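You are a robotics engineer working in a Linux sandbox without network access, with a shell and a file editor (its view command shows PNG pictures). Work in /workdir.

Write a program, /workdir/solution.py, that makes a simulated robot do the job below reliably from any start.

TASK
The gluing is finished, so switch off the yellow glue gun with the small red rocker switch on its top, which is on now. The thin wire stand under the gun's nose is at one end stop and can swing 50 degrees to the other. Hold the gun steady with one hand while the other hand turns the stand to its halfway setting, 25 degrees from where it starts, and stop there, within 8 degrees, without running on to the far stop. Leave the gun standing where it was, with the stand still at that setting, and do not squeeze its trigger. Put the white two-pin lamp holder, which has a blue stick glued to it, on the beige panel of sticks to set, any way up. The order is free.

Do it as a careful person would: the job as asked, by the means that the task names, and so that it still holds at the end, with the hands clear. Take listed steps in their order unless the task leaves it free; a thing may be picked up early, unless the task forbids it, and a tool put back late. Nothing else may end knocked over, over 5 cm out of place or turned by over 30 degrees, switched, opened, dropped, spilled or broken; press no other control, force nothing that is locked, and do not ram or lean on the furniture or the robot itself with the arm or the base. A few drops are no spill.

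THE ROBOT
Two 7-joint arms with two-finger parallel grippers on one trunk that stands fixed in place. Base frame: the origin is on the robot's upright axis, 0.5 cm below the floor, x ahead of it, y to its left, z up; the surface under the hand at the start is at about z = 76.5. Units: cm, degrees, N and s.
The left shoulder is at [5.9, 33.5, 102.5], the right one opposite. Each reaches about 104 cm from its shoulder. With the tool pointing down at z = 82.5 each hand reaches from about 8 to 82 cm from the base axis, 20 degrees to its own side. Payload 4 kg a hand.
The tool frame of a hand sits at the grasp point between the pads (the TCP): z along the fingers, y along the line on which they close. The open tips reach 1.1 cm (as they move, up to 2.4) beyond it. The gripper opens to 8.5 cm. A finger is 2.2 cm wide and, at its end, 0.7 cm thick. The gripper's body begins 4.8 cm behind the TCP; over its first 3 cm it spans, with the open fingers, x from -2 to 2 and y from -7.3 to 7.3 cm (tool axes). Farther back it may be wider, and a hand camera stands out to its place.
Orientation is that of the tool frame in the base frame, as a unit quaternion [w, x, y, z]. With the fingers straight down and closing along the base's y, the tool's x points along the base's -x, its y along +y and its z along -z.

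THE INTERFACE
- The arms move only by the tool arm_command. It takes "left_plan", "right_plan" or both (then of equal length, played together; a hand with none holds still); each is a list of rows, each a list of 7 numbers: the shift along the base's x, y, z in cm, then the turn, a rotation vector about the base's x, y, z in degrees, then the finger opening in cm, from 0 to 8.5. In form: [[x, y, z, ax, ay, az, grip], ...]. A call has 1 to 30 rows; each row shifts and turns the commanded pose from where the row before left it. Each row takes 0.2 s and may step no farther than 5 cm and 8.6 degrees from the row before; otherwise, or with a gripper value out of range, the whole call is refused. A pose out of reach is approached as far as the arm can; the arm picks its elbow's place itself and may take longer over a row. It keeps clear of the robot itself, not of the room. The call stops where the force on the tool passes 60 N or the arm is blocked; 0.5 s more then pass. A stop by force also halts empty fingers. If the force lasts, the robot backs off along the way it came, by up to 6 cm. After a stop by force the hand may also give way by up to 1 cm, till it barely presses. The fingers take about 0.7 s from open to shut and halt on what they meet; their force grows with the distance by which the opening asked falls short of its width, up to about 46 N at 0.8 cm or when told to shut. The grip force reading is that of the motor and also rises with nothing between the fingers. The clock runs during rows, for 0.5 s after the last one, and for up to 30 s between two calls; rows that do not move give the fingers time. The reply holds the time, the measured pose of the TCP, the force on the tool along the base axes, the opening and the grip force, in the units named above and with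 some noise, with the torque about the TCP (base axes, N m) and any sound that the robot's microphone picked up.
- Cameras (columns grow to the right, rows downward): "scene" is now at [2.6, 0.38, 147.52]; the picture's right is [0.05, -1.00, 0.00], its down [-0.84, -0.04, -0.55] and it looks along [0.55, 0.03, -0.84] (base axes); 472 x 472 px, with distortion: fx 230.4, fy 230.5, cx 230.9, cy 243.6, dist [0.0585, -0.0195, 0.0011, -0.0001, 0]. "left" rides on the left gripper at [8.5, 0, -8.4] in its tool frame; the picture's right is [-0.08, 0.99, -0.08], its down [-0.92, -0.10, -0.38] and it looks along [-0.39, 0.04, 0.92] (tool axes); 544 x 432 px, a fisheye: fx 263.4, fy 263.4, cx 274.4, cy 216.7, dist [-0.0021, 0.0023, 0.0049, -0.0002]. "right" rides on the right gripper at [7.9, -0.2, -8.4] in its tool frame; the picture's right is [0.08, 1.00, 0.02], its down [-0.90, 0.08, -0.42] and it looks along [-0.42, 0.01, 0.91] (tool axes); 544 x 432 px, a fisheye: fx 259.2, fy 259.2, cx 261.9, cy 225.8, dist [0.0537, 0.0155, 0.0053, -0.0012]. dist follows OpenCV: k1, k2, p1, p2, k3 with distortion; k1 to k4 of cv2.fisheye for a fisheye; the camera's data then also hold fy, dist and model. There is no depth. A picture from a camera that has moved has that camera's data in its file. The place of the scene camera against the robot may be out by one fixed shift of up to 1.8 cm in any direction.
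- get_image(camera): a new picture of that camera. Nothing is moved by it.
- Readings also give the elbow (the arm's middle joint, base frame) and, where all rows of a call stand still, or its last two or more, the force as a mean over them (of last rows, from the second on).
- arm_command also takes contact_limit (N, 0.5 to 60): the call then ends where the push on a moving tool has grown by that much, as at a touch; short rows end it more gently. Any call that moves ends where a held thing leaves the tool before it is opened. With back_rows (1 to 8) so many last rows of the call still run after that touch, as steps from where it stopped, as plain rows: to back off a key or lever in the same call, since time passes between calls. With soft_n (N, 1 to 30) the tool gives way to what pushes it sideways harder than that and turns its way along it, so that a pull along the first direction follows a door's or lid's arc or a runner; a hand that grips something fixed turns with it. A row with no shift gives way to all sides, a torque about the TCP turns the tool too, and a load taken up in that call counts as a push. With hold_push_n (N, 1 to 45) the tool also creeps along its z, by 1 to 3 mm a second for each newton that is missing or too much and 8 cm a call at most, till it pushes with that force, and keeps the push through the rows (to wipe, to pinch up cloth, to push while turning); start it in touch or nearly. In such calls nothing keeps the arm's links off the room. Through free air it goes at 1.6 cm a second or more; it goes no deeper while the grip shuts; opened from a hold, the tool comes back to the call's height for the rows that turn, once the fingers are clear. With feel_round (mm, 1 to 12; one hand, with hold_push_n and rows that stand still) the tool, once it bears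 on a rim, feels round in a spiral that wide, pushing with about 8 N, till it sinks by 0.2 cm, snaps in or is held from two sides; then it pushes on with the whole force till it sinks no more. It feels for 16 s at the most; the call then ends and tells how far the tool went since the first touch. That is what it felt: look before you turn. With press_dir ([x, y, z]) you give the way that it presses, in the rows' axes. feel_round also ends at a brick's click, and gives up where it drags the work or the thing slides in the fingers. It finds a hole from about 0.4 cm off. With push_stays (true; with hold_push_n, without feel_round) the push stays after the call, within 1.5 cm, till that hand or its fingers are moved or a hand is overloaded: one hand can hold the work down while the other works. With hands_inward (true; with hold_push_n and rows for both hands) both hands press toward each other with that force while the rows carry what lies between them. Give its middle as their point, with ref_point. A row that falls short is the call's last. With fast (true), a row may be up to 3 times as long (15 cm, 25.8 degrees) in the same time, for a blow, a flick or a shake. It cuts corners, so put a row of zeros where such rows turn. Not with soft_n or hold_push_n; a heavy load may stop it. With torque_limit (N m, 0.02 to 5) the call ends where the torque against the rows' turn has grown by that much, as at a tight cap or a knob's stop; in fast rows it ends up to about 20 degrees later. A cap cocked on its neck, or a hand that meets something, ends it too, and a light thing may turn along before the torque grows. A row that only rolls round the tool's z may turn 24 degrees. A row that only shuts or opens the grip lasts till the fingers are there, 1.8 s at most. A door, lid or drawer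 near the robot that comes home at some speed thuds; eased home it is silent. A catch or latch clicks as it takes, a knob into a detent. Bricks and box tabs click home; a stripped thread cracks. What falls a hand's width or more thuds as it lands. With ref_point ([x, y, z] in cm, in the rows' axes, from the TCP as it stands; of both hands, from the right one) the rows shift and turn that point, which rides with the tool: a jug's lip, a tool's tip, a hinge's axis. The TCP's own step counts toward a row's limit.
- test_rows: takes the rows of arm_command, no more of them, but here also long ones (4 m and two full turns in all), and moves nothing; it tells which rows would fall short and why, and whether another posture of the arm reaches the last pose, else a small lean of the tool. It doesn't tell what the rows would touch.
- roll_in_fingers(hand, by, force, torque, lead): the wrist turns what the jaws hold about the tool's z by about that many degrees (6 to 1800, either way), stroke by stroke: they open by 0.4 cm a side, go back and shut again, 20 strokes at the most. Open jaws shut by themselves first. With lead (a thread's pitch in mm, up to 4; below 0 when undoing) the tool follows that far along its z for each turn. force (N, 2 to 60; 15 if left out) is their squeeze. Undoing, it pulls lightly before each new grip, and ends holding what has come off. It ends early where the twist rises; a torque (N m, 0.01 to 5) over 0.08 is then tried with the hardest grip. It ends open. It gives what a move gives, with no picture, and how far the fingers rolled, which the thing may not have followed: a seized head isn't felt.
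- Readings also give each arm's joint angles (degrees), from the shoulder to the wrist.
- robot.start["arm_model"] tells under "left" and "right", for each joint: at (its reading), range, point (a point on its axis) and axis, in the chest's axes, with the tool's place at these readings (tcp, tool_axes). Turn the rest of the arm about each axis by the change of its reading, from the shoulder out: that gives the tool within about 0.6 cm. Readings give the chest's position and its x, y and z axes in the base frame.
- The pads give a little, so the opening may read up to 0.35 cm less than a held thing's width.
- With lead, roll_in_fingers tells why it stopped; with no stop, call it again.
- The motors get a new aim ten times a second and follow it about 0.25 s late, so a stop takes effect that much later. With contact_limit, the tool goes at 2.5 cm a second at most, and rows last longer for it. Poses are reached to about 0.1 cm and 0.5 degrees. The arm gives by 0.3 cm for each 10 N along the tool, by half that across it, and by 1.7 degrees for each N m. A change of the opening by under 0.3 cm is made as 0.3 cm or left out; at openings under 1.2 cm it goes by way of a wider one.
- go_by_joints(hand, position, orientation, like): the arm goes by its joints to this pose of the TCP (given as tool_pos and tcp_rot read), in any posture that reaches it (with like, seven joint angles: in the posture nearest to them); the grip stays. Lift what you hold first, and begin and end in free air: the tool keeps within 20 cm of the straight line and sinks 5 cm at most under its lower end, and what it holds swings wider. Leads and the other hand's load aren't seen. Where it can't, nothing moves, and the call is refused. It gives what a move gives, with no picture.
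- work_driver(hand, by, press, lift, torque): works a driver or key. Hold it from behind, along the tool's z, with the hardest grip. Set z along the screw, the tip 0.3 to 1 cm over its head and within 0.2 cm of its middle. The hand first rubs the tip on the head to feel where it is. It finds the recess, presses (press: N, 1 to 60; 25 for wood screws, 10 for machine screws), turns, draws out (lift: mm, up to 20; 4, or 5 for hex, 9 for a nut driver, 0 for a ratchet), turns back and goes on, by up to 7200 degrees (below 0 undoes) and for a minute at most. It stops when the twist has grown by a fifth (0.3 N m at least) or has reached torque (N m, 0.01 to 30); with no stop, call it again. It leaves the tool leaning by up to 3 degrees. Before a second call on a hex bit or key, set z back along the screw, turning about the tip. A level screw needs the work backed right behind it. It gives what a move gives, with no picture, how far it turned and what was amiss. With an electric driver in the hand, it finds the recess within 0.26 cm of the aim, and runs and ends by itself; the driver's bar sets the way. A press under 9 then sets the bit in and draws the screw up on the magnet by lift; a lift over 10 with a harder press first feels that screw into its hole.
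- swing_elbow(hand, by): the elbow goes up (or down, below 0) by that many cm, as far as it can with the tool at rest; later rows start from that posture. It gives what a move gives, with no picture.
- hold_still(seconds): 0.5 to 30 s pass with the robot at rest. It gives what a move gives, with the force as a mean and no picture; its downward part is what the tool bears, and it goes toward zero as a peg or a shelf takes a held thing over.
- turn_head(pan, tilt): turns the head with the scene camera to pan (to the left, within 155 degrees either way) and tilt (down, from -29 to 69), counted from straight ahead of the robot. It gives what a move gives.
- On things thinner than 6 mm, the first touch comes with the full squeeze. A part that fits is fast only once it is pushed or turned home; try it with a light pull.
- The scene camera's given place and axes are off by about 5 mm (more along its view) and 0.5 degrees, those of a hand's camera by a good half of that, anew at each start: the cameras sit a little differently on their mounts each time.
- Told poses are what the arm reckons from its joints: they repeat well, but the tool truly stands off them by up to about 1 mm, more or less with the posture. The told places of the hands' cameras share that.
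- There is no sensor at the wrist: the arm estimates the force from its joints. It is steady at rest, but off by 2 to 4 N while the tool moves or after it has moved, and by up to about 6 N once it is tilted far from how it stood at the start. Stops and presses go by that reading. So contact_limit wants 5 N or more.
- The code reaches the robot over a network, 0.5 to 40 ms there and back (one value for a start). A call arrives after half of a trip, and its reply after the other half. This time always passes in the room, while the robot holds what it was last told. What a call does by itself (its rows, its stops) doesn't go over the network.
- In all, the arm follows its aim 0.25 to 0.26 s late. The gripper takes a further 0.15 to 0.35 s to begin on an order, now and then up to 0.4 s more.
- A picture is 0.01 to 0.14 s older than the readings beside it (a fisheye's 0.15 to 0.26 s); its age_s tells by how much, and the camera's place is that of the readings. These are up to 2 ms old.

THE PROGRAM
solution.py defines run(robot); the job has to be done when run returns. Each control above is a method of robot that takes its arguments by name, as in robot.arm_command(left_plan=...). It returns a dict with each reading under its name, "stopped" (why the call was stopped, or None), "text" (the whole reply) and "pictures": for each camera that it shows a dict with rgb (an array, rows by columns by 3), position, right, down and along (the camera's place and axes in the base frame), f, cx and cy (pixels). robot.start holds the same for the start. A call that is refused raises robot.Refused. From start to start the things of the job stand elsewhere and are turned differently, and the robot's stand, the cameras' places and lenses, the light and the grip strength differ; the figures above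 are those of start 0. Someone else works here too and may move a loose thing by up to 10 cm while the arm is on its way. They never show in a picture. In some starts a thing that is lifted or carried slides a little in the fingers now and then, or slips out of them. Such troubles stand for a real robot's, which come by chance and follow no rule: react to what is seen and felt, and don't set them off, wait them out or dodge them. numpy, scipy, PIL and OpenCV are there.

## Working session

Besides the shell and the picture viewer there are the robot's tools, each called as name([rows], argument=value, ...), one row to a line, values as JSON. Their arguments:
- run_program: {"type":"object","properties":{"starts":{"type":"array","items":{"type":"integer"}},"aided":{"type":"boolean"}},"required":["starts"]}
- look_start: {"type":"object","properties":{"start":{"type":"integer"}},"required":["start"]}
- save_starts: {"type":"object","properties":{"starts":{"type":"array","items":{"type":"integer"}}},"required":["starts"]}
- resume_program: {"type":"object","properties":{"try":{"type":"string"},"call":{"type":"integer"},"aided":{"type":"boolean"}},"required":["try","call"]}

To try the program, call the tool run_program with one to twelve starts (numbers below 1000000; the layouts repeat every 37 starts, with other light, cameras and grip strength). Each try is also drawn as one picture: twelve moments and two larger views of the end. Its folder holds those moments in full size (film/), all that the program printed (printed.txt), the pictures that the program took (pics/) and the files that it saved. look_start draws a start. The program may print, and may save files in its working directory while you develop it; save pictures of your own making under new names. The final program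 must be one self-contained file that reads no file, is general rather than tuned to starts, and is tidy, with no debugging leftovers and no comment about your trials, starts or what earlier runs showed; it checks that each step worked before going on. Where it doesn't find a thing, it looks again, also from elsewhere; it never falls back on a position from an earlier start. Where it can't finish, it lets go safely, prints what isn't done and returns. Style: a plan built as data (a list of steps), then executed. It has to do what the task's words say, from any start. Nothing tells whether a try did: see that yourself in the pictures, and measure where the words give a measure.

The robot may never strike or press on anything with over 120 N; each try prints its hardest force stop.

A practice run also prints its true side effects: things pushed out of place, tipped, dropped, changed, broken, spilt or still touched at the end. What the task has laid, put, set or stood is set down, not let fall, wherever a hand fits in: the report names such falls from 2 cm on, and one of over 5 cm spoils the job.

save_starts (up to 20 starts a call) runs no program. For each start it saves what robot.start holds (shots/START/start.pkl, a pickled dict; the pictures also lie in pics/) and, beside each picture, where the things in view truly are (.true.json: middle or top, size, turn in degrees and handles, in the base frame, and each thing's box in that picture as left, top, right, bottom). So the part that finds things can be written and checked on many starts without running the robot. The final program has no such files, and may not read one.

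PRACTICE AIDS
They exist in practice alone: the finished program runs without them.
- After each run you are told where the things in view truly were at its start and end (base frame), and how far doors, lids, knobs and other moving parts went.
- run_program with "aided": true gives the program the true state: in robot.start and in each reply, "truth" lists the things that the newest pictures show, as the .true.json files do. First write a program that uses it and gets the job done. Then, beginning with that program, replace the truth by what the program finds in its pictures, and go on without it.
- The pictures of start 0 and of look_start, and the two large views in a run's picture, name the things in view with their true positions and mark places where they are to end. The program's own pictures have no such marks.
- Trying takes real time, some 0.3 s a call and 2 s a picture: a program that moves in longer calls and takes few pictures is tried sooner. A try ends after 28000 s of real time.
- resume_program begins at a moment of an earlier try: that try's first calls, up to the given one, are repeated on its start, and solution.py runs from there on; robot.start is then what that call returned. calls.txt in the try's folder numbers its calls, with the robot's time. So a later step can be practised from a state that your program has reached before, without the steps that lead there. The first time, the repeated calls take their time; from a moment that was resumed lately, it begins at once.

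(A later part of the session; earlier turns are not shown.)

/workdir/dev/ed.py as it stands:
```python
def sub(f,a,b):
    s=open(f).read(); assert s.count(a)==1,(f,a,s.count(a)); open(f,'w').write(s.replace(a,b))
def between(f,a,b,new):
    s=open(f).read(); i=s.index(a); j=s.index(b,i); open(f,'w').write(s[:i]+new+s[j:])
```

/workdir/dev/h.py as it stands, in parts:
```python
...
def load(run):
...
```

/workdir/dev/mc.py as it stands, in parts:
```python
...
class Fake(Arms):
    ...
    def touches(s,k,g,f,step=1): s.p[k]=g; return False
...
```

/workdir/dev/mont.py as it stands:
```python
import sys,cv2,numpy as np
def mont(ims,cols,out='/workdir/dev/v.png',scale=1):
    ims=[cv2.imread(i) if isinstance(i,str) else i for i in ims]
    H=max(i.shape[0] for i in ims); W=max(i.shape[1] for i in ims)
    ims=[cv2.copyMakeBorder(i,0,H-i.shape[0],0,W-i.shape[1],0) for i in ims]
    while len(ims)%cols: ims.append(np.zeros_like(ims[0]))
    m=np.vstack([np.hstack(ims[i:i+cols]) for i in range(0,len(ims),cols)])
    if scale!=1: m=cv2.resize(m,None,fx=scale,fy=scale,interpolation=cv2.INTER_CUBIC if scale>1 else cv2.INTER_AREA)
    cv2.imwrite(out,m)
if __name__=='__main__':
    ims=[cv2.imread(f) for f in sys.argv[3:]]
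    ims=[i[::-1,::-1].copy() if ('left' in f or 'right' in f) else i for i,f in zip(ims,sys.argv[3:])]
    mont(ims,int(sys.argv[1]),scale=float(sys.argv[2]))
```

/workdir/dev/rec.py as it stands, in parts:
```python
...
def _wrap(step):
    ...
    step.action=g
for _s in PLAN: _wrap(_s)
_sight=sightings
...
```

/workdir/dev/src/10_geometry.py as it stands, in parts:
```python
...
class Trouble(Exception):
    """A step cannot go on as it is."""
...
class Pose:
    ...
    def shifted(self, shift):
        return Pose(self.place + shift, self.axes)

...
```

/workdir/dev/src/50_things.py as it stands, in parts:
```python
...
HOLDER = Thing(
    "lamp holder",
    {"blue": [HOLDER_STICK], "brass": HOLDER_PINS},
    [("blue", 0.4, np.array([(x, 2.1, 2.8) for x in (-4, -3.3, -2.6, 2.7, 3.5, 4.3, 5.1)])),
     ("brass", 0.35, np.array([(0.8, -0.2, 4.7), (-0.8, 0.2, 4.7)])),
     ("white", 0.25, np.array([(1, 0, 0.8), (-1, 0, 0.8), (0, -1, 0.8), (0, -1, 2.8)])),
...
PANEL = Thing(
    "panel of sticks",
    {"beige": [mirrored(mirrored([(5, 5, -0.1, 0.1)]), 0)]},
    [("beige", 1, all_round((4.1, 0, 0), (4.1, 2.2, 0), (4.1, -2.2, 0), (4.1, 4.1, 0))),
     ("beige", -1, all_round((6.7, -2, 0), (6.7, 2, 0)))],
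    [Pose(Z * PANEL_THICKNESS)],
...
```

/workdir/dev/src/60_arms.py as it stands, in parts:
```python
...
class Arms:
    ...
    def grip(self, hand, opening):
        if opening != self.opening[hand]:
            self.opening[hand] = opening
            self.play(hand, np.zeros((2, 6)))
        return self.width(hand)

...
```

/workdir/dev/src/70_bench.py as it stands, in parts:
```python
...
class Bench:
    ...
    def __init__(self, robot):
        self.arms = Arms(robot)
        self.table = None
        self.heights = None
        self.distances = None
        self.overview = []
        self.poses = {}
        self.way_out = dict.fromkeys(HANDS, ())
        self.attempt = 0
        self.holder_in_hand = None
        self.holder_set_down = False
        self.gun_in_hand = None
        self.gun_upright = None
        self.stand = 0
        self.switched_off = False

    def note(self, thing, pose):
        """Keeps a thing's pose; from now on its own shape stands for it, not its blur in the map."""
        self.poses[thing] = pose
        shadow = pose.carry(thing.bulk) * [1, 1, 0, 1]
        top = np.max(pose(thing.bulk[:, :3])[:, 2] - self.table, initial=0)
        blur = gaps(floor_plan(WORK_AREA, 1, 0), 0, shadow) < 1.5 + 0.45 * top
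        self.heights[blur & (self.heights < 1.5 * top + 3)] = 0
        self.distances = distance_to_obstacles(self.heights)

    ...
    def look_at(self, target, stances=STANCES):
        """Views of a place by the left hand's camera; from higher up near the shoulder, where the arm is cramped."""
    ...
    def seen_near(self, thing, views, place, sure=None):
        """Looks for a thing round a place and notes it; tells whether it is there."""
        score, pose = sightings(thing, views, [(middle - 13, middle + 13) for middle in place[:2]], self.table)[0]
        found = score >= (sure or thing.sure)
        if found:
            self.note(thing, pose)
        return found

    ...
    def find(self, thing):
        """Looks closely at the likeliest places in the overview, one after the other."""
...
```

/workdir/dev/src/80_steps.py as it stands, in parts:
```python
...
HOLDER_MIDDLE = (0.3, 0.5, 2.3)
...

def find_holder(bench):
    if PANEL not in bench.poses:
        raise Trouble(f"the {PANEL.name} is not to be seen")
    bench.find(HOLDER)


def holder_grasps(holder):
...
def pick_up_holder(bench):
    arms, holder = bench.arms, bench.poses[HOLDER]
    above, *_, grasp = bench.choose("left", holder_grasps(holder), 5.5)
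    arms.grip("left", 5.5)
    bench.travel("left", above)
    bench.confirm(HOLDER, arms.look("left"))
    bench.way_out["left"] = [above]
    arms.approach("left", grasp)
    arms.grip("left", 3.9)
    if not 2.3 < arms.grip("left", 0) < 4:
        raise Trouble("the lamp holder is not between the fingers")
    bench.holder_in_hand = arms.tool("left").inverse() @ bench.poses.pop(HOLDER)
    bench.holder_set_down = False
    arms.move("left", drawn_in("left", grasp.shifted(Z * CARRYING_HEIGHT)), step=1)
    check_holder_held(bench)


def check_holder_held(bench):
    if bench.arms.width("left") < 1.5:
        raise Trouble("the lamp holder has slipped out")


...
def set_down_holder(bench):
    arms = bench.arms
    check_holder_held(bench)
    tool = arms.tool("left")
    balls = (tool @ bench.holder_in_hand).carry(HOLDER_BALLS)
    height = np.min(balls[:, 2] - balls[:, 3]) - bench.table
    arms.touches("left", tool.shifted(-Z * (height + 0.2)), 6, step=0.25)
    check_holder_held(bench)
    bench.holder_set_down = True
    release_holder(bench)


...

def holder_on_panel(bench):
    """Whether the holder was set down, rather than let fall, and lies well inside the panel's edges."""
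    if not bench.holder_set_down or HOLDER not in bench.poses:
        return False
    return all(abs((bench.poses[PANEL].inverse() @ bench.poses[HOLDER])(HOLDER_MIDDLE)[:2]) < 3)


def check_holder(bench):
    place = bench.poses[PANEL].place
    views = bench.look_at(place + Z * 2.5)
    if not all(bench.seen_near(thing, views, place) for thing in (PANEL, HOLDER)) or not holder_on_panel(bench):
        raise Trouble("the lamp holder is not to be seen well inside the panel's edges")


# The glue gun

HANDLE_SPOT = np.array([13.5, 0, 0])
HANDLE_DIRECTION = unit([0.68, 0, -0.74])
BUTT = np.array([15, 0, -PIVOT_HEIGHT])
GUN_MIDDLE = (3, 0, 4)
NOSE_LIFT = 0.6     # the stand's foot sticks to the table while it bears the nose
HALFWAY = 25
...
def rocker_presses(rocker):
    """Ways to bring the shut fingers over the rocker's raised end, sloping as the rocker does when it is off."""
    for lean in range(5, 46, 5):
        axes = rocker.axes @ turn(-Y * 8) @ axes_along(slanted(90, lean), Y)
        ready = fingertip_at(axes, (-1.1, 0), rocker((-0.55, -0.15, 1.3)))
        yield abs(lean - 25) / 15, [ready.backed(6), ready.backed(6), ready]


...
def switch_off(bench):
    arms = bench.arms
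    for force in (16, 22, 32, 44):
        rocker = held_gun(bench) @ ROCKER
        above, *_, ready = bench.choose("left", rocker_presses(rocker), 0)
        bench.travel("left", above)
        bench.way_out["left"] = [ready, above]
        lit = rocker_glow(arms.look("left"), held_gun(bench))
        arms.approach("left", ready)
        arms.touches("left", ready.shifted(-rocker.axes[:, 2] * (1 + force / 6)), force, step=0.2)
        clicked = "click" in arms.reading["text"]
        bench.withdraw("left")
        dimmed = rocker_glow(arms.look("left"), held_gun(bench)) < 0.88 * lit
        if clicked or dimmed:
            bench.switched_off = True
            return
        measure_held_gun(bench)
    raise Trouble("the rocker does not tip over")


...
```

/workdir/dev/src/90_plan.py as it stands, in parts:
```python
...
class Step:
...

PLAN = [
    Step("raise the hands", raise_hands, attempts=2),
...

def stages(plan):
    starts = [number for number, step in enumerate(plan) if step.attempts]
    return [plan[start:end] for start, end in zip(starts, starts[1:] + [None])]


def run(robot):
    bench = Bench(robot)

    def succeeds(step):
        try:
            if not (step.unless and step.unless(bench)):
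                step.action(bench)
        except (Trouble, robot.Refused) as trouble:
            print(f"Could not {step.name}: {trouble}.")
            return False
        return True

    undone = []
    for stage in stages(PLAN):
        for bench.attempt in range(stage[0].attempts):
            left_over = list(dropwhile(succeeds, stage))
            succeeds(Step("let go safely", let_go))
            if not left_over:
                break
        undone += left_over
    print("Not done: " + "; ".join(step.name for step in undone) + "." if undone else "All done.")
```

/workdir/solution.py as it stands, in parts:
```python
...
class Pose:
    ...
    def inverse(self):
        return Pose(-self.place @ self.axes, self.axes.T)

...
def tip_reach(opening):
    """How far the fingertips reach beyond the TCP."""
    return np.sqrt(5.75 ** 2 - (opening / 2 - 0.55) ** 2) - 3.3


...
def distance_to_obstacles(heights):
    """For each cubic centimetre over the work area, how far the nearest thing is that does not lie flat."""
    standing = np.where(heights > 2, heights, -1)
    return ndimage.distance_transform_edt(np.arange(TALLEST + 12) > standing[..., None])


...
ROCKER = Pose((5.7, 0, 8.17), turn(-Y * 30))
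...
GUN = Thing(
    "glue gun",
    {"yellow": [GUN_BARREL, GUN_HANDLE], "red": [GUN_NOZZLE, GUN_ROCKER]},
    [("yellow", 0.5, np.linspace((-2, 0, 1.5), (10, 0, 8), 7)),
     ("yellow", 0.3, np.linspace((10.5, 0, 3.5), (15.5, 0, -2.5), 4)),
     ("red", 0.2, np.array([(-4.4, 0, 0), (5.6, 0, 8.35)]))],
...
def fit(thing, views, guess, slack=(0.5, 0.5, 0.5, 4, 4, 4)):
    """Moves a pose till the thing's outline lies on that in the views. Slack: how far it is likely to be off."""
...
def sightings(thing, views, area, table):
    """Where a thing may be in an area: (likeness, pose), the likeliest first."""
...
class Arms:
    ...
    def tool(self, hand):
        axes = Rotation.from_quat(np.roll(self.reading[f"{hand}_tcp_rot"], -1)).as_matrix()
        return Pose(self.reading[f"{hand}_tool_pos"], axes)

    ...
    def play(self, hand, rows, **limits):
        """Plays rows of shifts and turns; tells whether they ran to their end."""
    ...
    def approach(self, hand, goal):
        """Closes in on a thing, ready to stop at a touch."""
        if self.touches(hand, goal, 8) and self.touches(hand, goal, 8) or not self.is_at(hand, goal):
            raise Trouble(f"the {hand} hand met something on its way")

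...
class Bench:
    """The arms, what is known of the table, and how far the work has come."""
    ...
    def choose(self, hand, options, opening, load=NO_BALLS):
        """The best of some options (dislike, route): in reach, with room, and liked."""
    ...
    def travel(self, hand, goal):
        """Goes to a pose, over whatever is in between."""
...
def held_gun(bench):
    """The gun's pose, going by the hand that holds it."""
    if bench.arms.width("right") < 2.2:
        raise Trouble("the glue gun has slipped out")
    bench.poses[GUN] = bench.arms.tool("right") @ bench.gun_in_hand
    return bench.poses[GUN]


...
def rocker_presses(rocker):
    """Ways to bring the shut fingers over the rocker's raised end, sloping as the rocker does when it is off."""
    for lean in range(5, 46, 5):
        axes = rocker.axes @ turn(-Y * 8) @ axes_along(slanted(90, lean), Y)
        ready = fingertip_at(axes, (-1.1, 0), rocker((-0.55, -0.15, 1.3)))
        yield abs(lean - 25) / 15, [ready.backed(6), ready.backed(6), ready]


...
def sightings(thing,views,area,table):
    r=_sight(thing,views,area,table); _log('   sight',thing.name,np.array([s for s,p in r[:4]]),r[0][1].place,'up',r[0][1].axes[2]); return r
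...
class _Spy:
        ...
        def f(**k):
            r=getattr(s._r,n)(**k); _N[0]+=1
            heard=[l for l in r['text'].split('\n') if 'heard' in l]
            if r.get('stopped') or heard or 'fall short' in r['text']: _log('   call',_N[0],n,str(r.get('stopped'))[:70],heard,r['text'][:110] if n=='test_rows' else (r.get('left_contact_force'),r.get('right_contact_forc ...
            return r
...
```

View /workdir/dev/v.png

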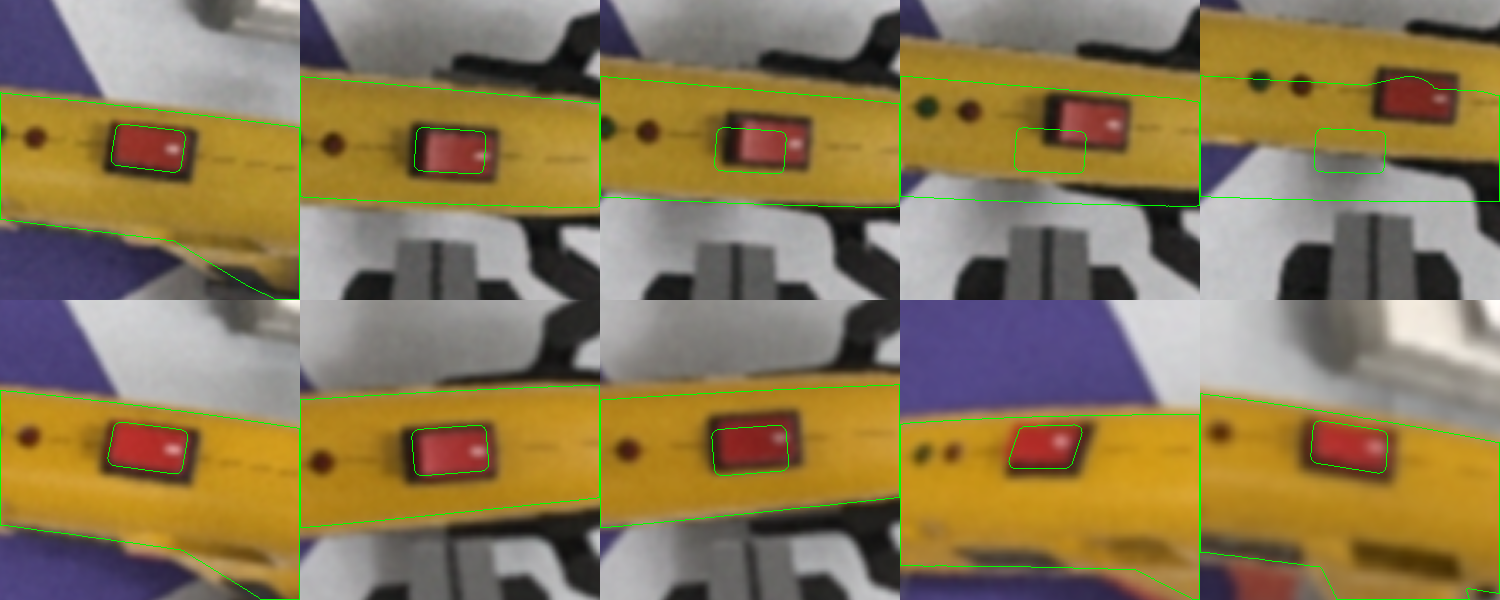

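```bash
cd /workdir/dev && cat > ex10.py <<'E'

import pickle
def run(robot):
    np.set_printoptions(precision=2,suppress=True,linewidth=170)
    b=Bench(robot); a=b.arms; a.reading=robot.hold_still(seconds=.5)
    b.table,F=CAL; a.faults={h:Pose(*f) for h,f in F.items()}; a.opening={'left':0,'right':0}
    b.heights=np.zeros((82,104),int); b.distances=distance_to_obstacles(b.heights)+50
    b.gun_in_hand=a.tool('right').inverse()@Pose(*G0); rocker=held_gun(b)@ROCKER
    above,*_,ready=b.choose('left',rocker_presses(rocker),0); b.travel('left',above); a.approach('left',ready)
    d=-rocker.axes[:,2]; f0=np.array(a.reading['left_contact_force'])
    for k in range(14):
        a.play('left',[np.r_[d*(.35 if k==0 else .125),0,0,0]]*2); txt=a.reading['text']; T={}
        for c in('right','scene','left'):
            for t in robot.get_image(camera=c)['truth']: T[t['name']]=t
            if 'glue gun switch' in T: break
        s=T.get('glue gun switch'); e=a.tool('left')((-1.1,0,tip_reach(0)))
        print(k,(np.array(a.reading['left_contact_force'])-f0)@rocker.axes,s and s['now'],s and (e-s['pivot'])@rocker.axes,(held_gun(b)@ROCKER).inverse()(e),'click' in txt)
        if 'click' in txt: break
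E
cat > mk10.py <<'E'
from h import *
import re
r=sys.argv[1]; V=load(r); k=int(re.search(r'== switch.*shot (\d+)',open(f'/workdir/runs/{r}/log.txt').read())[1])
G=sightings(GUN,V[k-3:k],((70,95),(-20,10)),V.table)[0][1]; G=fit(GUN,V[k-3:k],G)
s=''.join(open(f).read() for f in sorted(glob.glob('src/*.py')))
s+=f"\nCAL={(float(V.table),{h:(f.place.tolist(),f.axes.tolist()) for h,f in V.faults.items()})}\nG0={(G.place.tolist(),G.axes.tolist())}\n"+open(sys.argv[2]).read()
open('../solution.py','w').write(s)
E
python mk10.py 022_start103 ex10.py
```

```text
(no output)
```

resume_program(try="022_start103", call=149, aided=true)

```text
start 103: the program ran to its end; ended at 238 s after 33 calls; force stops 0; side effects: gun is still touched; gun switch is still touched; picture: runs/023_start103/film.png
truly, at the start (base frame, cm): glue gun switch middle [83.0, -7.1, 88.8], turned to 10.0 degrees (shut -10.0, open 10.0); glue gun middle [82.7, -7.8, 80.4], turned 84.0 degrees; wire stand middle [83.4, -1.2, 77.8], turned to 0.0 degrees (shut 0.0, open 50.0); lamp holder middle [76.4, 14.3, 79.3], turned 171.0 degrees; stick panel middle [42.7, -8.2, 76.8], turned 3.0 degrees; hot glue stick middle [59.7, -26.8, 77.5], turned -88.0 degrees; popsicle stick middle [58.3, -15.5, 76.7], turned 44.0 degrees; hot glue stick middle [61.5, -26.9, 77.5], turned -86.0 degrees; hot glue stick middle [63.2, -27.1, 77.5], turned -88.0 degrees; refill tray middle [62.4, -26.9, 77.4], turned -87.0 degrees; hot glue stick middle [64.8, -26.6, 77.5], turned -86.0 degrees; popsicle stick middle [61.1, -9.3, 76.7], turned 28.0 degrees; bead jar lid middle [63.8, 9.3, 85.5], turned -24.0 degrees; wooden peg middle [51.4, -41.1, 77.1], turned -127.0 degrees; beige peg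 jaw middle [52.2, -41.5, 77.1], turned to -0.0 degrees (shut 0.0, open 19.0); stick lamp shade middle [36.8, 23.9, 81.0], turned -104.0 degrees
truly, at the end (base frame, cm): glue gun switch middle [83.4, -7.8, 88.8], turned to 9.0 degrees (shut -10.0, open 10.0); glue gun middle [83.0, -8.4, 80.4], turned 83.0 degrees; wire stand middle [83.8, -1.9, 77.8], turned to -0.0 degrees (shut 0.0, open 50.0); lamp holder middle [42.9, -7.9, 79.7], turned 171.0 degrees; stick panel middle [42.7, -8.2, 76.8], turned 3.0 degrees; glue gun trigger middle [83.0, -9.1, 81.9], turned to -0.0 degrees (shut 0.0, open 20.0); hot glue stick middle [82.8, -12.1, 88.8], turned 83.0 degrees; first table socket switch middle [93.9, -18.3, 80.3], turned to -10.0 degrees (shut -10.0, open 10.0); drip card middle [86.5, -1.6, 76.7], its own corners [[73.7, -1.2, 76.6], [81.8, -13.6, 76.6], [99.4, -2.0, 76.6], [91.3, 10.3, 76.6]], 100% lying open; second table socket switch middle [94.3, -25.8, 80.3], turned to -10.0 degrees (shut -10.0, open 10.0); hot glue stick middle [64.8, -26.6, 77.5], turned -86.0 degrees; third table socket switch middle [94.6, -33.3, 80.3], turned to -10.0 degrees (shut -10.0, open 10.0); hot glue stick middle [63.2, -27.1, 77.5], turned -88.0 degrees; popsicle stick middle [61.1, -9.3, 76.7], turned 28.0 degrees; refill tray middle [62.4, -26.9, 77.4], turned -87.0 degrees; hot glue stick middle [61.5, -26.9, 77.5], turned -86.0 degrees
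truly, parts that move: glue gun switch turns from -10 (shut) to 10 (open) degrees: 10 at the start, 9 to 10 on the way, 9 at the end; wire stand turns from 0 (shut) to 50 (open) degrees: 0 at the start, 0 to 0.2 on the way, -0 at the end; beige peg jaw turns from 0 (shut) to 19 (open) degrees: -0 at the start, -0 to -0 on the way, -0 at the end; brown peg jaw turns from 0 (shut) to 19 (open) degrees: -0 at the start, -0 to -0 on the way, -0 at the end; glue gun trigger turns from 0 (shut) to 20 (open) degrees: -0 at the start, -0 to -0 on the way, -0 at the end; first table socket switch turns from -10 (shut) to 10 (open) degrees: -10 at the start, -10 to -10 on the way, -10 at the end; second table socket switch turns from -10 (shut) to 10 (open) degrees: -10 at the start, -10 to -10 on the way, -10 at the end; third table socket switch turns from -10 (shut) to 10 (open) degrees: -10 at the start, -10 to -10 on the way, -10 at the end
0 [0.1  0.96 2.04] 9.9 [-0.72 -0.03  0.39] [-0.59 -0.07  0.73] False
1 [0.94 0.49 3.85] 9.9 [-0.72 -0.03  0.37] [-0.61 -0.06  0.72] False
2 [ 0.22 -1.02  5.71] 9.9 [-0.79 -0.01  0.4 ] [-0.61 -0.08  0.7 ] False
3 [-0.01 -1.4   7.89] 9.8 [-0.77 -0.06  0.39] [-0.64 -0.04  0.7 ] False
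4 [-0.04 -2.88 10.17] 9.7 [-0.74 -0.01  0.36] [-0.63 -0.06  0.69] False
5 [-0.43 -2.98 12.34] 9.7 [-0.77 -0.02  0.38] [-0.61 -0.07  0.68] False
6 [ 0.29 -3.88 14.43] 9.6 [-0.73  0.02  0.36] [-0.63 -0.05  0.68] False
7 [ 0.77 -3.54 15.78] 9.5 [-0.73 -0.06  0.36] [-0.59 -0.07  0.68] False
8 [ 0.55 -4.52 17.83] 9.4 [-0.77 -0.02  0.34] [-0.65 -0.06  0.65] False
9 [ 1.05 -5.22 19.6 ] 9.4 [-0.74  0.02  0.33] [-0.65 -0.06  0.65] False
10 [ 0.66 -5.74 20.84] 9.3 [-0.78 -0.03  0.36] [-0.6  -0.01  0.67] False
11 [ 1.06 -7.01 23.33] 9.2 [-0.69  0.01  0.33] [-0.58 -0.02  0.67] False
12 [ 0.87 -6.71 24.48] 9.1 [-0.75  0.03  0.35] [-0.6  -0.03  0.66] False
13 [ 1.28 -8.31 27.54] 9.0 [-0.77 -0.05  0.35] [-0.58 -0.08  0.64] False
```

```bash
cd /workdir/dev && sed -i 's/d=-rocker.axes\[:,2\];/d=rocker.axes@[0,-.22,-1];/; s/range(14)/range(12)/; s/else .125/else .25/; s/a.approach(.left.,ready)/a.approach("left",ready.shifted(rocker.axes[:,1]*.2))/' ex10.py && python mk10.py 022_start103 ex10.py
```

```text
(no output)
```

resume_program(try="022_start103", call=149, aided=true)

```text
start 103: the program ran to its end; ended at 234 s after 23 calls; force stops 0; side effects: gun is still touched; gun switch is still touched; picture: runs/024_start103/film.png
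truly, at the start (base frame, cm): glue gun switch middle [83.0, -7.1, 88.8], turned to 10.0 degrees (shut -10.0, open 10.0); glue gun middle [82.7, -7.8, 80.4], turned 84.0 degrees; wire stand middle [83.4, -1.2, 77.8], turned to 0.0 degrees (shut 0.0, open 50.0); lamp holder middle [76.4, 14.3, 79.3], turned 171.0 degrees; stick panel middle [42.7, -8.2, 76.8], turned 3.0 degrees; hot glue stick middle [59.7, -26.8, 77.5], turned -88.0 degrees; popsicle stick middle [58.3, -15.5, 76.7], turned 44.0 degrees; hot glue stick middle [61.5, -26.9, 77.5], turned -86.0 degrees; hot glue stick middle [63.2, -27.1, 77.5], turned -88.0 degrees; refill tray middle [62.4, -26.9, 77.4], turned -87.0 degrees; hot glue stick middle [64.8, -26.6, 77.5], turned -86.0 degrees; popsicle stick middle [61.1, -9.3, 76.7], turned 28.0 degrees; bead jar lid middle [63.8, 9.3, 85.5], turned -24.0 degrees; wooden peg middle [51.4, -41.1, 77.1], turned -127.0 degrees; beige peg jaw middle [52.2, -41.5, 77.1], turned to -0.0 degrees (shut 0.0, open 19.0); stick lamp shade middle [36.8, 23.9, 81.0], turned -104.0 degrees
truly, at the end (base frame, cm): glue gun switch middle [83.1, -7.8, 88.8], turned to -10.0 degrees (shut -10.0, open 10.0); glue gun middle [82.9, -8.5, 80.4], turned 84.0 degrees; wire stand middle [83.7, -1.9, 77.8], turned to -0.0 degrees (shut 0.0, open 50.0); lamp holder middle [42.9, -7.9, 79.7], turned 171.0 degrees; stick panel middle [42.7, -8.2, 76.8], turned 3.0 degrees; glue gun trigger middle [82.9, -9.1, 81.9], turned to -0.0 degrees (shut 0.0, open 20.0); hot glue stick middle [82.6, -12.1, 88.8], turned 84.0 degrees; first table socket switch middle [93.9, -18.3, 80.3], turned to -10.0 degrees (shut -10.0, open 10.0); drip card middle [86.5, -1.6, 76.6], its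 own corners [[73.7, -1.2, 76.6], [81.8, -13.6, 76.6], [99.4, -2.1, 76.6], [91.3, 10.3, 76.6]], 100% lying open; second table socket switch middle [94.3, -25.8, 80.3], turned to -10.0 degrees (shut -10.0, open 10.0); hot glue stick middle [64.8, -26.6, 77.5], turned -86.0 degrees; third table socket switch middle [94.6, -33.3, 80.3], turned to -10.0 degrees (shut -10.0, open 10.0); hot glue stick middle [63.2, -27.1, 77.5], turned -88.0 degrees; popsicle stick middle [61.1, -9.3, 76.7], turned 28.0 degrees; refill tray middle [62.4, -26.9, 77.4], turned -87.0 degrees; popsicle stick middle [75.1, 11.8, 76.7], turned 177.0 degrees
truly, parts that move: glue gun switch turns from -10 (shut) to 10 (open) degrees: 10 at the start, -10 to 10 on the way, -10 at the end; wire stand turns from 0 (shut) to 50 (open) degrees: 0 at the start, 0 to 0.2 on the way, -0 at the end; beige peg jaw turns from 0 (shut) to 19 (open) degrees: -0 at the start, -0 to -0 on the way, -0 at the end; glue gun trigger turns from 0 (shut) to 20 (open) degrees: -0 at the start, -0 to -0 on the way, -0 at the end; first table socket switch turns from -10 (shut) to 10 (open) degrees: -10 at the start, -10 to -10 on the way, -10 at the end; second table socket switch turns from -10 (shut) to 10 (open) degrees: -10 at the start, -10 to -10 on the way, -10 at the end; third table socket switch turns from -10 (shut) to 10 (open) degrees: -10 at the start, -10 to -10 on the way, -10 at the end
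0 [0.11 0.68 1.79] 10.0 [-0.77 -0.01  0.37] [-0.63 -0.03  0.7 ] False
1 [-0.13  0.37  5.6 ] 9.9 [-0.77 -0.01  0.35] [-0.62 -0.01  0.69] False
2 [-0.18 -0.13  9.52] 9.7 [-0.76 -0.03  0.36] [-0.63 -0.03  0.68] False
3 [ 0.02 -1.05 13.98] 9.6 [-0.83  0.02  0.38] [-0.64  0.02  0.69] False
4 [ 0.3  -1.3  17.49] 9.5 [-0.78  0.04  0.35] [-0.66 -0.02  0.67] False
5 [-0.3  -1.81 21.03] 9.3 [-0.76  0.07  0.34] [-0.62 -0.    0.67] False
6 [ 0.65 -2.14 26.35] 9.1 [-0.79  0.07  0.35] [-0.64  0.    0.66] False
7 [ 0.27 -2.74 28.61] 8.9 [-0.74  0.01  0.32] [-0.6  -0.04  0.66] False
8 [-0.08 -0.21  2.68] -10.0 [-0.96  0.08  0.12] [-0.78 -0.    0.43] True
```

```bash
cd /workdir/dev && python - <<'E'
from ed import *
f='src/80_steps.py'
sub(f,'rocker((-0.55, -0.15, 1.3))','rocker((-0.55, 0.05, 1.3))')
sub(f,'for force in (16, 22, 32, 44):','for force in PRESS_FORCES:')
sub(f,'ready.shifted(-rocker.axes[:, 2] * (1 + force / 6))','ready.shifted(rocker.axes @ PRESS_DIRECTION * (1 + force / 6))')
sub(f,'NOSE_LIFT = 0.6 ','''PRESS_FORCES = (16, 26, 40, 55)
PRESS_DIRECTION = np.array([0, -0.24, -1])  # slanted against the way in which the arm gives
NOSE_LIFT = 0.6 ''')
sub(f,'''    if PANEL not in bench.poses:
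        raise Trouble(f"the {PANEL.name} is not to be seen")
    bench.find(HOLDER)
''','''    bench.find(HOLDER)
    bench.holder_in_place = bench.holder_set_down and lies_on(bench.pose_of(HOLDER), bench.pose_of(PANEL))
''')
sub(f,'''def find_holder(bench):
''','''def lies_on(holder, panel):
    return all(abs((panel.inverse() @ holder)(HOLDER_MIDDLE)[:2]) < 3)


def holder_in_place(bench):
    return bench.holder_in_place


def find_holder(bench):
    """Finds the holder. If it has only fallen onto the panel, it still has to be set down."""
    panel = bench.pose_of(PANEL)
''')
sub(f,'lies_on(bench.pose_of(HOLDER), bench.pose_of(PANEL))','lies_on(bench.poses[HOLDER], panel)')
between(f,'def holder_on_panel(bench):','\n\n# The glue gun','''def check_holder(bench):
    bench.holder_in_place = False
    place = bench.pose_of(PANEL).place
    bench.arms.grip("left", 5.5)
    views = bench.look_at(place + Z * 2.5)
    if not all(bench.seen_near(thing, views, place) for thing in (PANEL, HOLDER)):
        raise Trouble("the lamp holder is not to be seen at the panel")
    if not lies_on(bench.poses[HOLDER], bench.poses[PANEL]):
        raise Trouble("the lamp holder is not well inside the panel's edges")
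    bench.holder_in_place = True
''')
between(f,'    height = np.min(balls[:, 2]','    check_holder_held(bench)\n    bench.holder_set_down','''    lowest = tool.shifted(-Z * (np.min(balls[:, 2] - balls[:, 3]) - bench.table + 0.2))
    arms.touches("left", lowest, 6, step=0.25)
    if arms.tool("left").place[2] > lowest.place[2] + 1.2:
        arms.touches("left", lowest, 8, step=0.25)
''')
f='src/70_bench.py'
sub(f,'        self.holder_set_down = False\n','        self.holder_set_down = False\n        self.holder_in_place = False\n')
sub(f,'    def note(self, thing, pose):','''    def pose_of(self, thing):
        if thing not in self.poses:
            raise Trouble(f"the {thing.name} is not to be seen")
        return self.poses[thing]

    def note(self, thing, pose):''')
f='src/90_plan.py'
between(f,'PLAN = [','def stages','''HOLDER_STEPS = [
    Step("look for the lamp holder and the panel", look_over_table, attempts=5, unless=holder_in_place),
    Step("look closely at the lamp holder", find_holder, unless=holder_in_place),
    Step("pick up the lamp holder", pick_up_holder, unless=holder_in_place),
    Step("carry the lamp holder over the panel", carry_holder, unless=holder_in_place),
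    Step("set the lamp holder down on the panel", set_down_holder, unless=holder_in_place),
    Step("check that the lamp holder lies on the panel", check_holder),
]

GUN_STEPS = [
    Step("look for the glue gun", look_over_table, attempts=4),
    Step("look closely at the glue gun", find_gun),
    Step("hold the glue gun by its handle", hold_gun),
    Step("switch the glue gun off", switch_off, unless=switched_off),
    Step("turn the stand halfway", turn_stand),
    Step("let go of the glue gun", release_gun),
    Step("check that the gun stands with its stand halfway", check_gun),
]

# The second time, the holder is only checked, unless someone has moved it meanwhile.
PLAN = [
    Step("raise the hands", raise_hands, attempts=2),
    *HOLDER_STEPS,
    *GUN_STEPS,
    *HOLDER_STEPS,
    Step("take the hands away", clear_hands, attempts=2),
]
LET_GO = Step("let go safely", let_go)


''')
sub(f,'except (Trouble, robot.Refused) as','except (Trouble, ValueError, robot.Refused) as')
between(f,'    undone = []','    print("Not done','''    left_over = {}
    for stage in stages(PLAN):
        first = stage[0]
        for attempt in range(first.attempts):
            bench.attempt = attempt
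            left_over[first.name] = [step.name for step in dropwhile(succeeds, stage)]
            succeeds(LET_GO)
            if not left_over[first.name]:
                break
    undone = [name for names in left_over.values() for name in names]
''')
sub(f,'''print("Not done: " + "; ".join(step.name for step in undone) + "." if undone else "All done.")''','''print(f"Not done: {'; '.join(undone)}." if undone else "All done.")''')
sub('rec.py','for _s in PLAN: _wrap(_s)','for _s in {id(s):s for s in PLAN}.values(): _wrap(_s)')
E
cat src/*.py > /tmp/final.py; awk 'length>120{print NR": "length": "$0}' /tmp/final.py; python -m pyflakes /tmp/final.py 2>&1 | head; python -m pycodestyle --max-line-length=120 /tmp/final.py 2>&1 | head -3; wc /tmp/final.py; grep -h "sight panel" ../runs/022*/log.txt | awk '{print $5}' | tr '\n' ' '
```

```text
307: 127:         return np.minimum(ramp(self.brightness, 0.25, 0.45), ramp(self.colour.min(2) / (self.colour.max(2) + 0.01), 0.7, 0.82))
412: 122:         faults = {hand: Pose(axes=turn(angles)) @ offsets[hand] for hand, angles in zip(HANDS, (values[:3], values[3:6]))}
558: 123:     return (length(np.cross(to_ball, to_eye)) < ball[3]) & (np.sum(to_ball * to_eye, -1) > 0) & (length(to_ball) > ball[3])
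713: 123:         rows = [[*map(float, row_between(start, end)), FULLY_OPEN] for start, end in zip([self.tool(hand), *route], route)]
1239: 122:     arms.touches("left", held_gun(bench) @ tool.shifted(X * (touching_shift(tool, goal, way) + way * give)), 15, step=0.2)
python3.13: No module named pyflakes
python3.13: No module named pycodestyle
 1358  6844 59252 /tmp/final.py
[0.95 [0.74 [0.94 [0.89 [0.98 [0.71 [0.91 [0.94 [0.93 [0.68 [0.87 [0.87 [0.98 [0.68 [0.94 [0.92 [0.96 [0.79 [0.92 [0.9 [0.93 [0.73 [0.94 [0.85 [0.9 [0.61 [0.96 [0.9 [0.98 [0.72 [0.94 [0.91 [0.93 [0.77 [0.9 [0.9 [0.95 [0.74 [0.92 [0.84 
```

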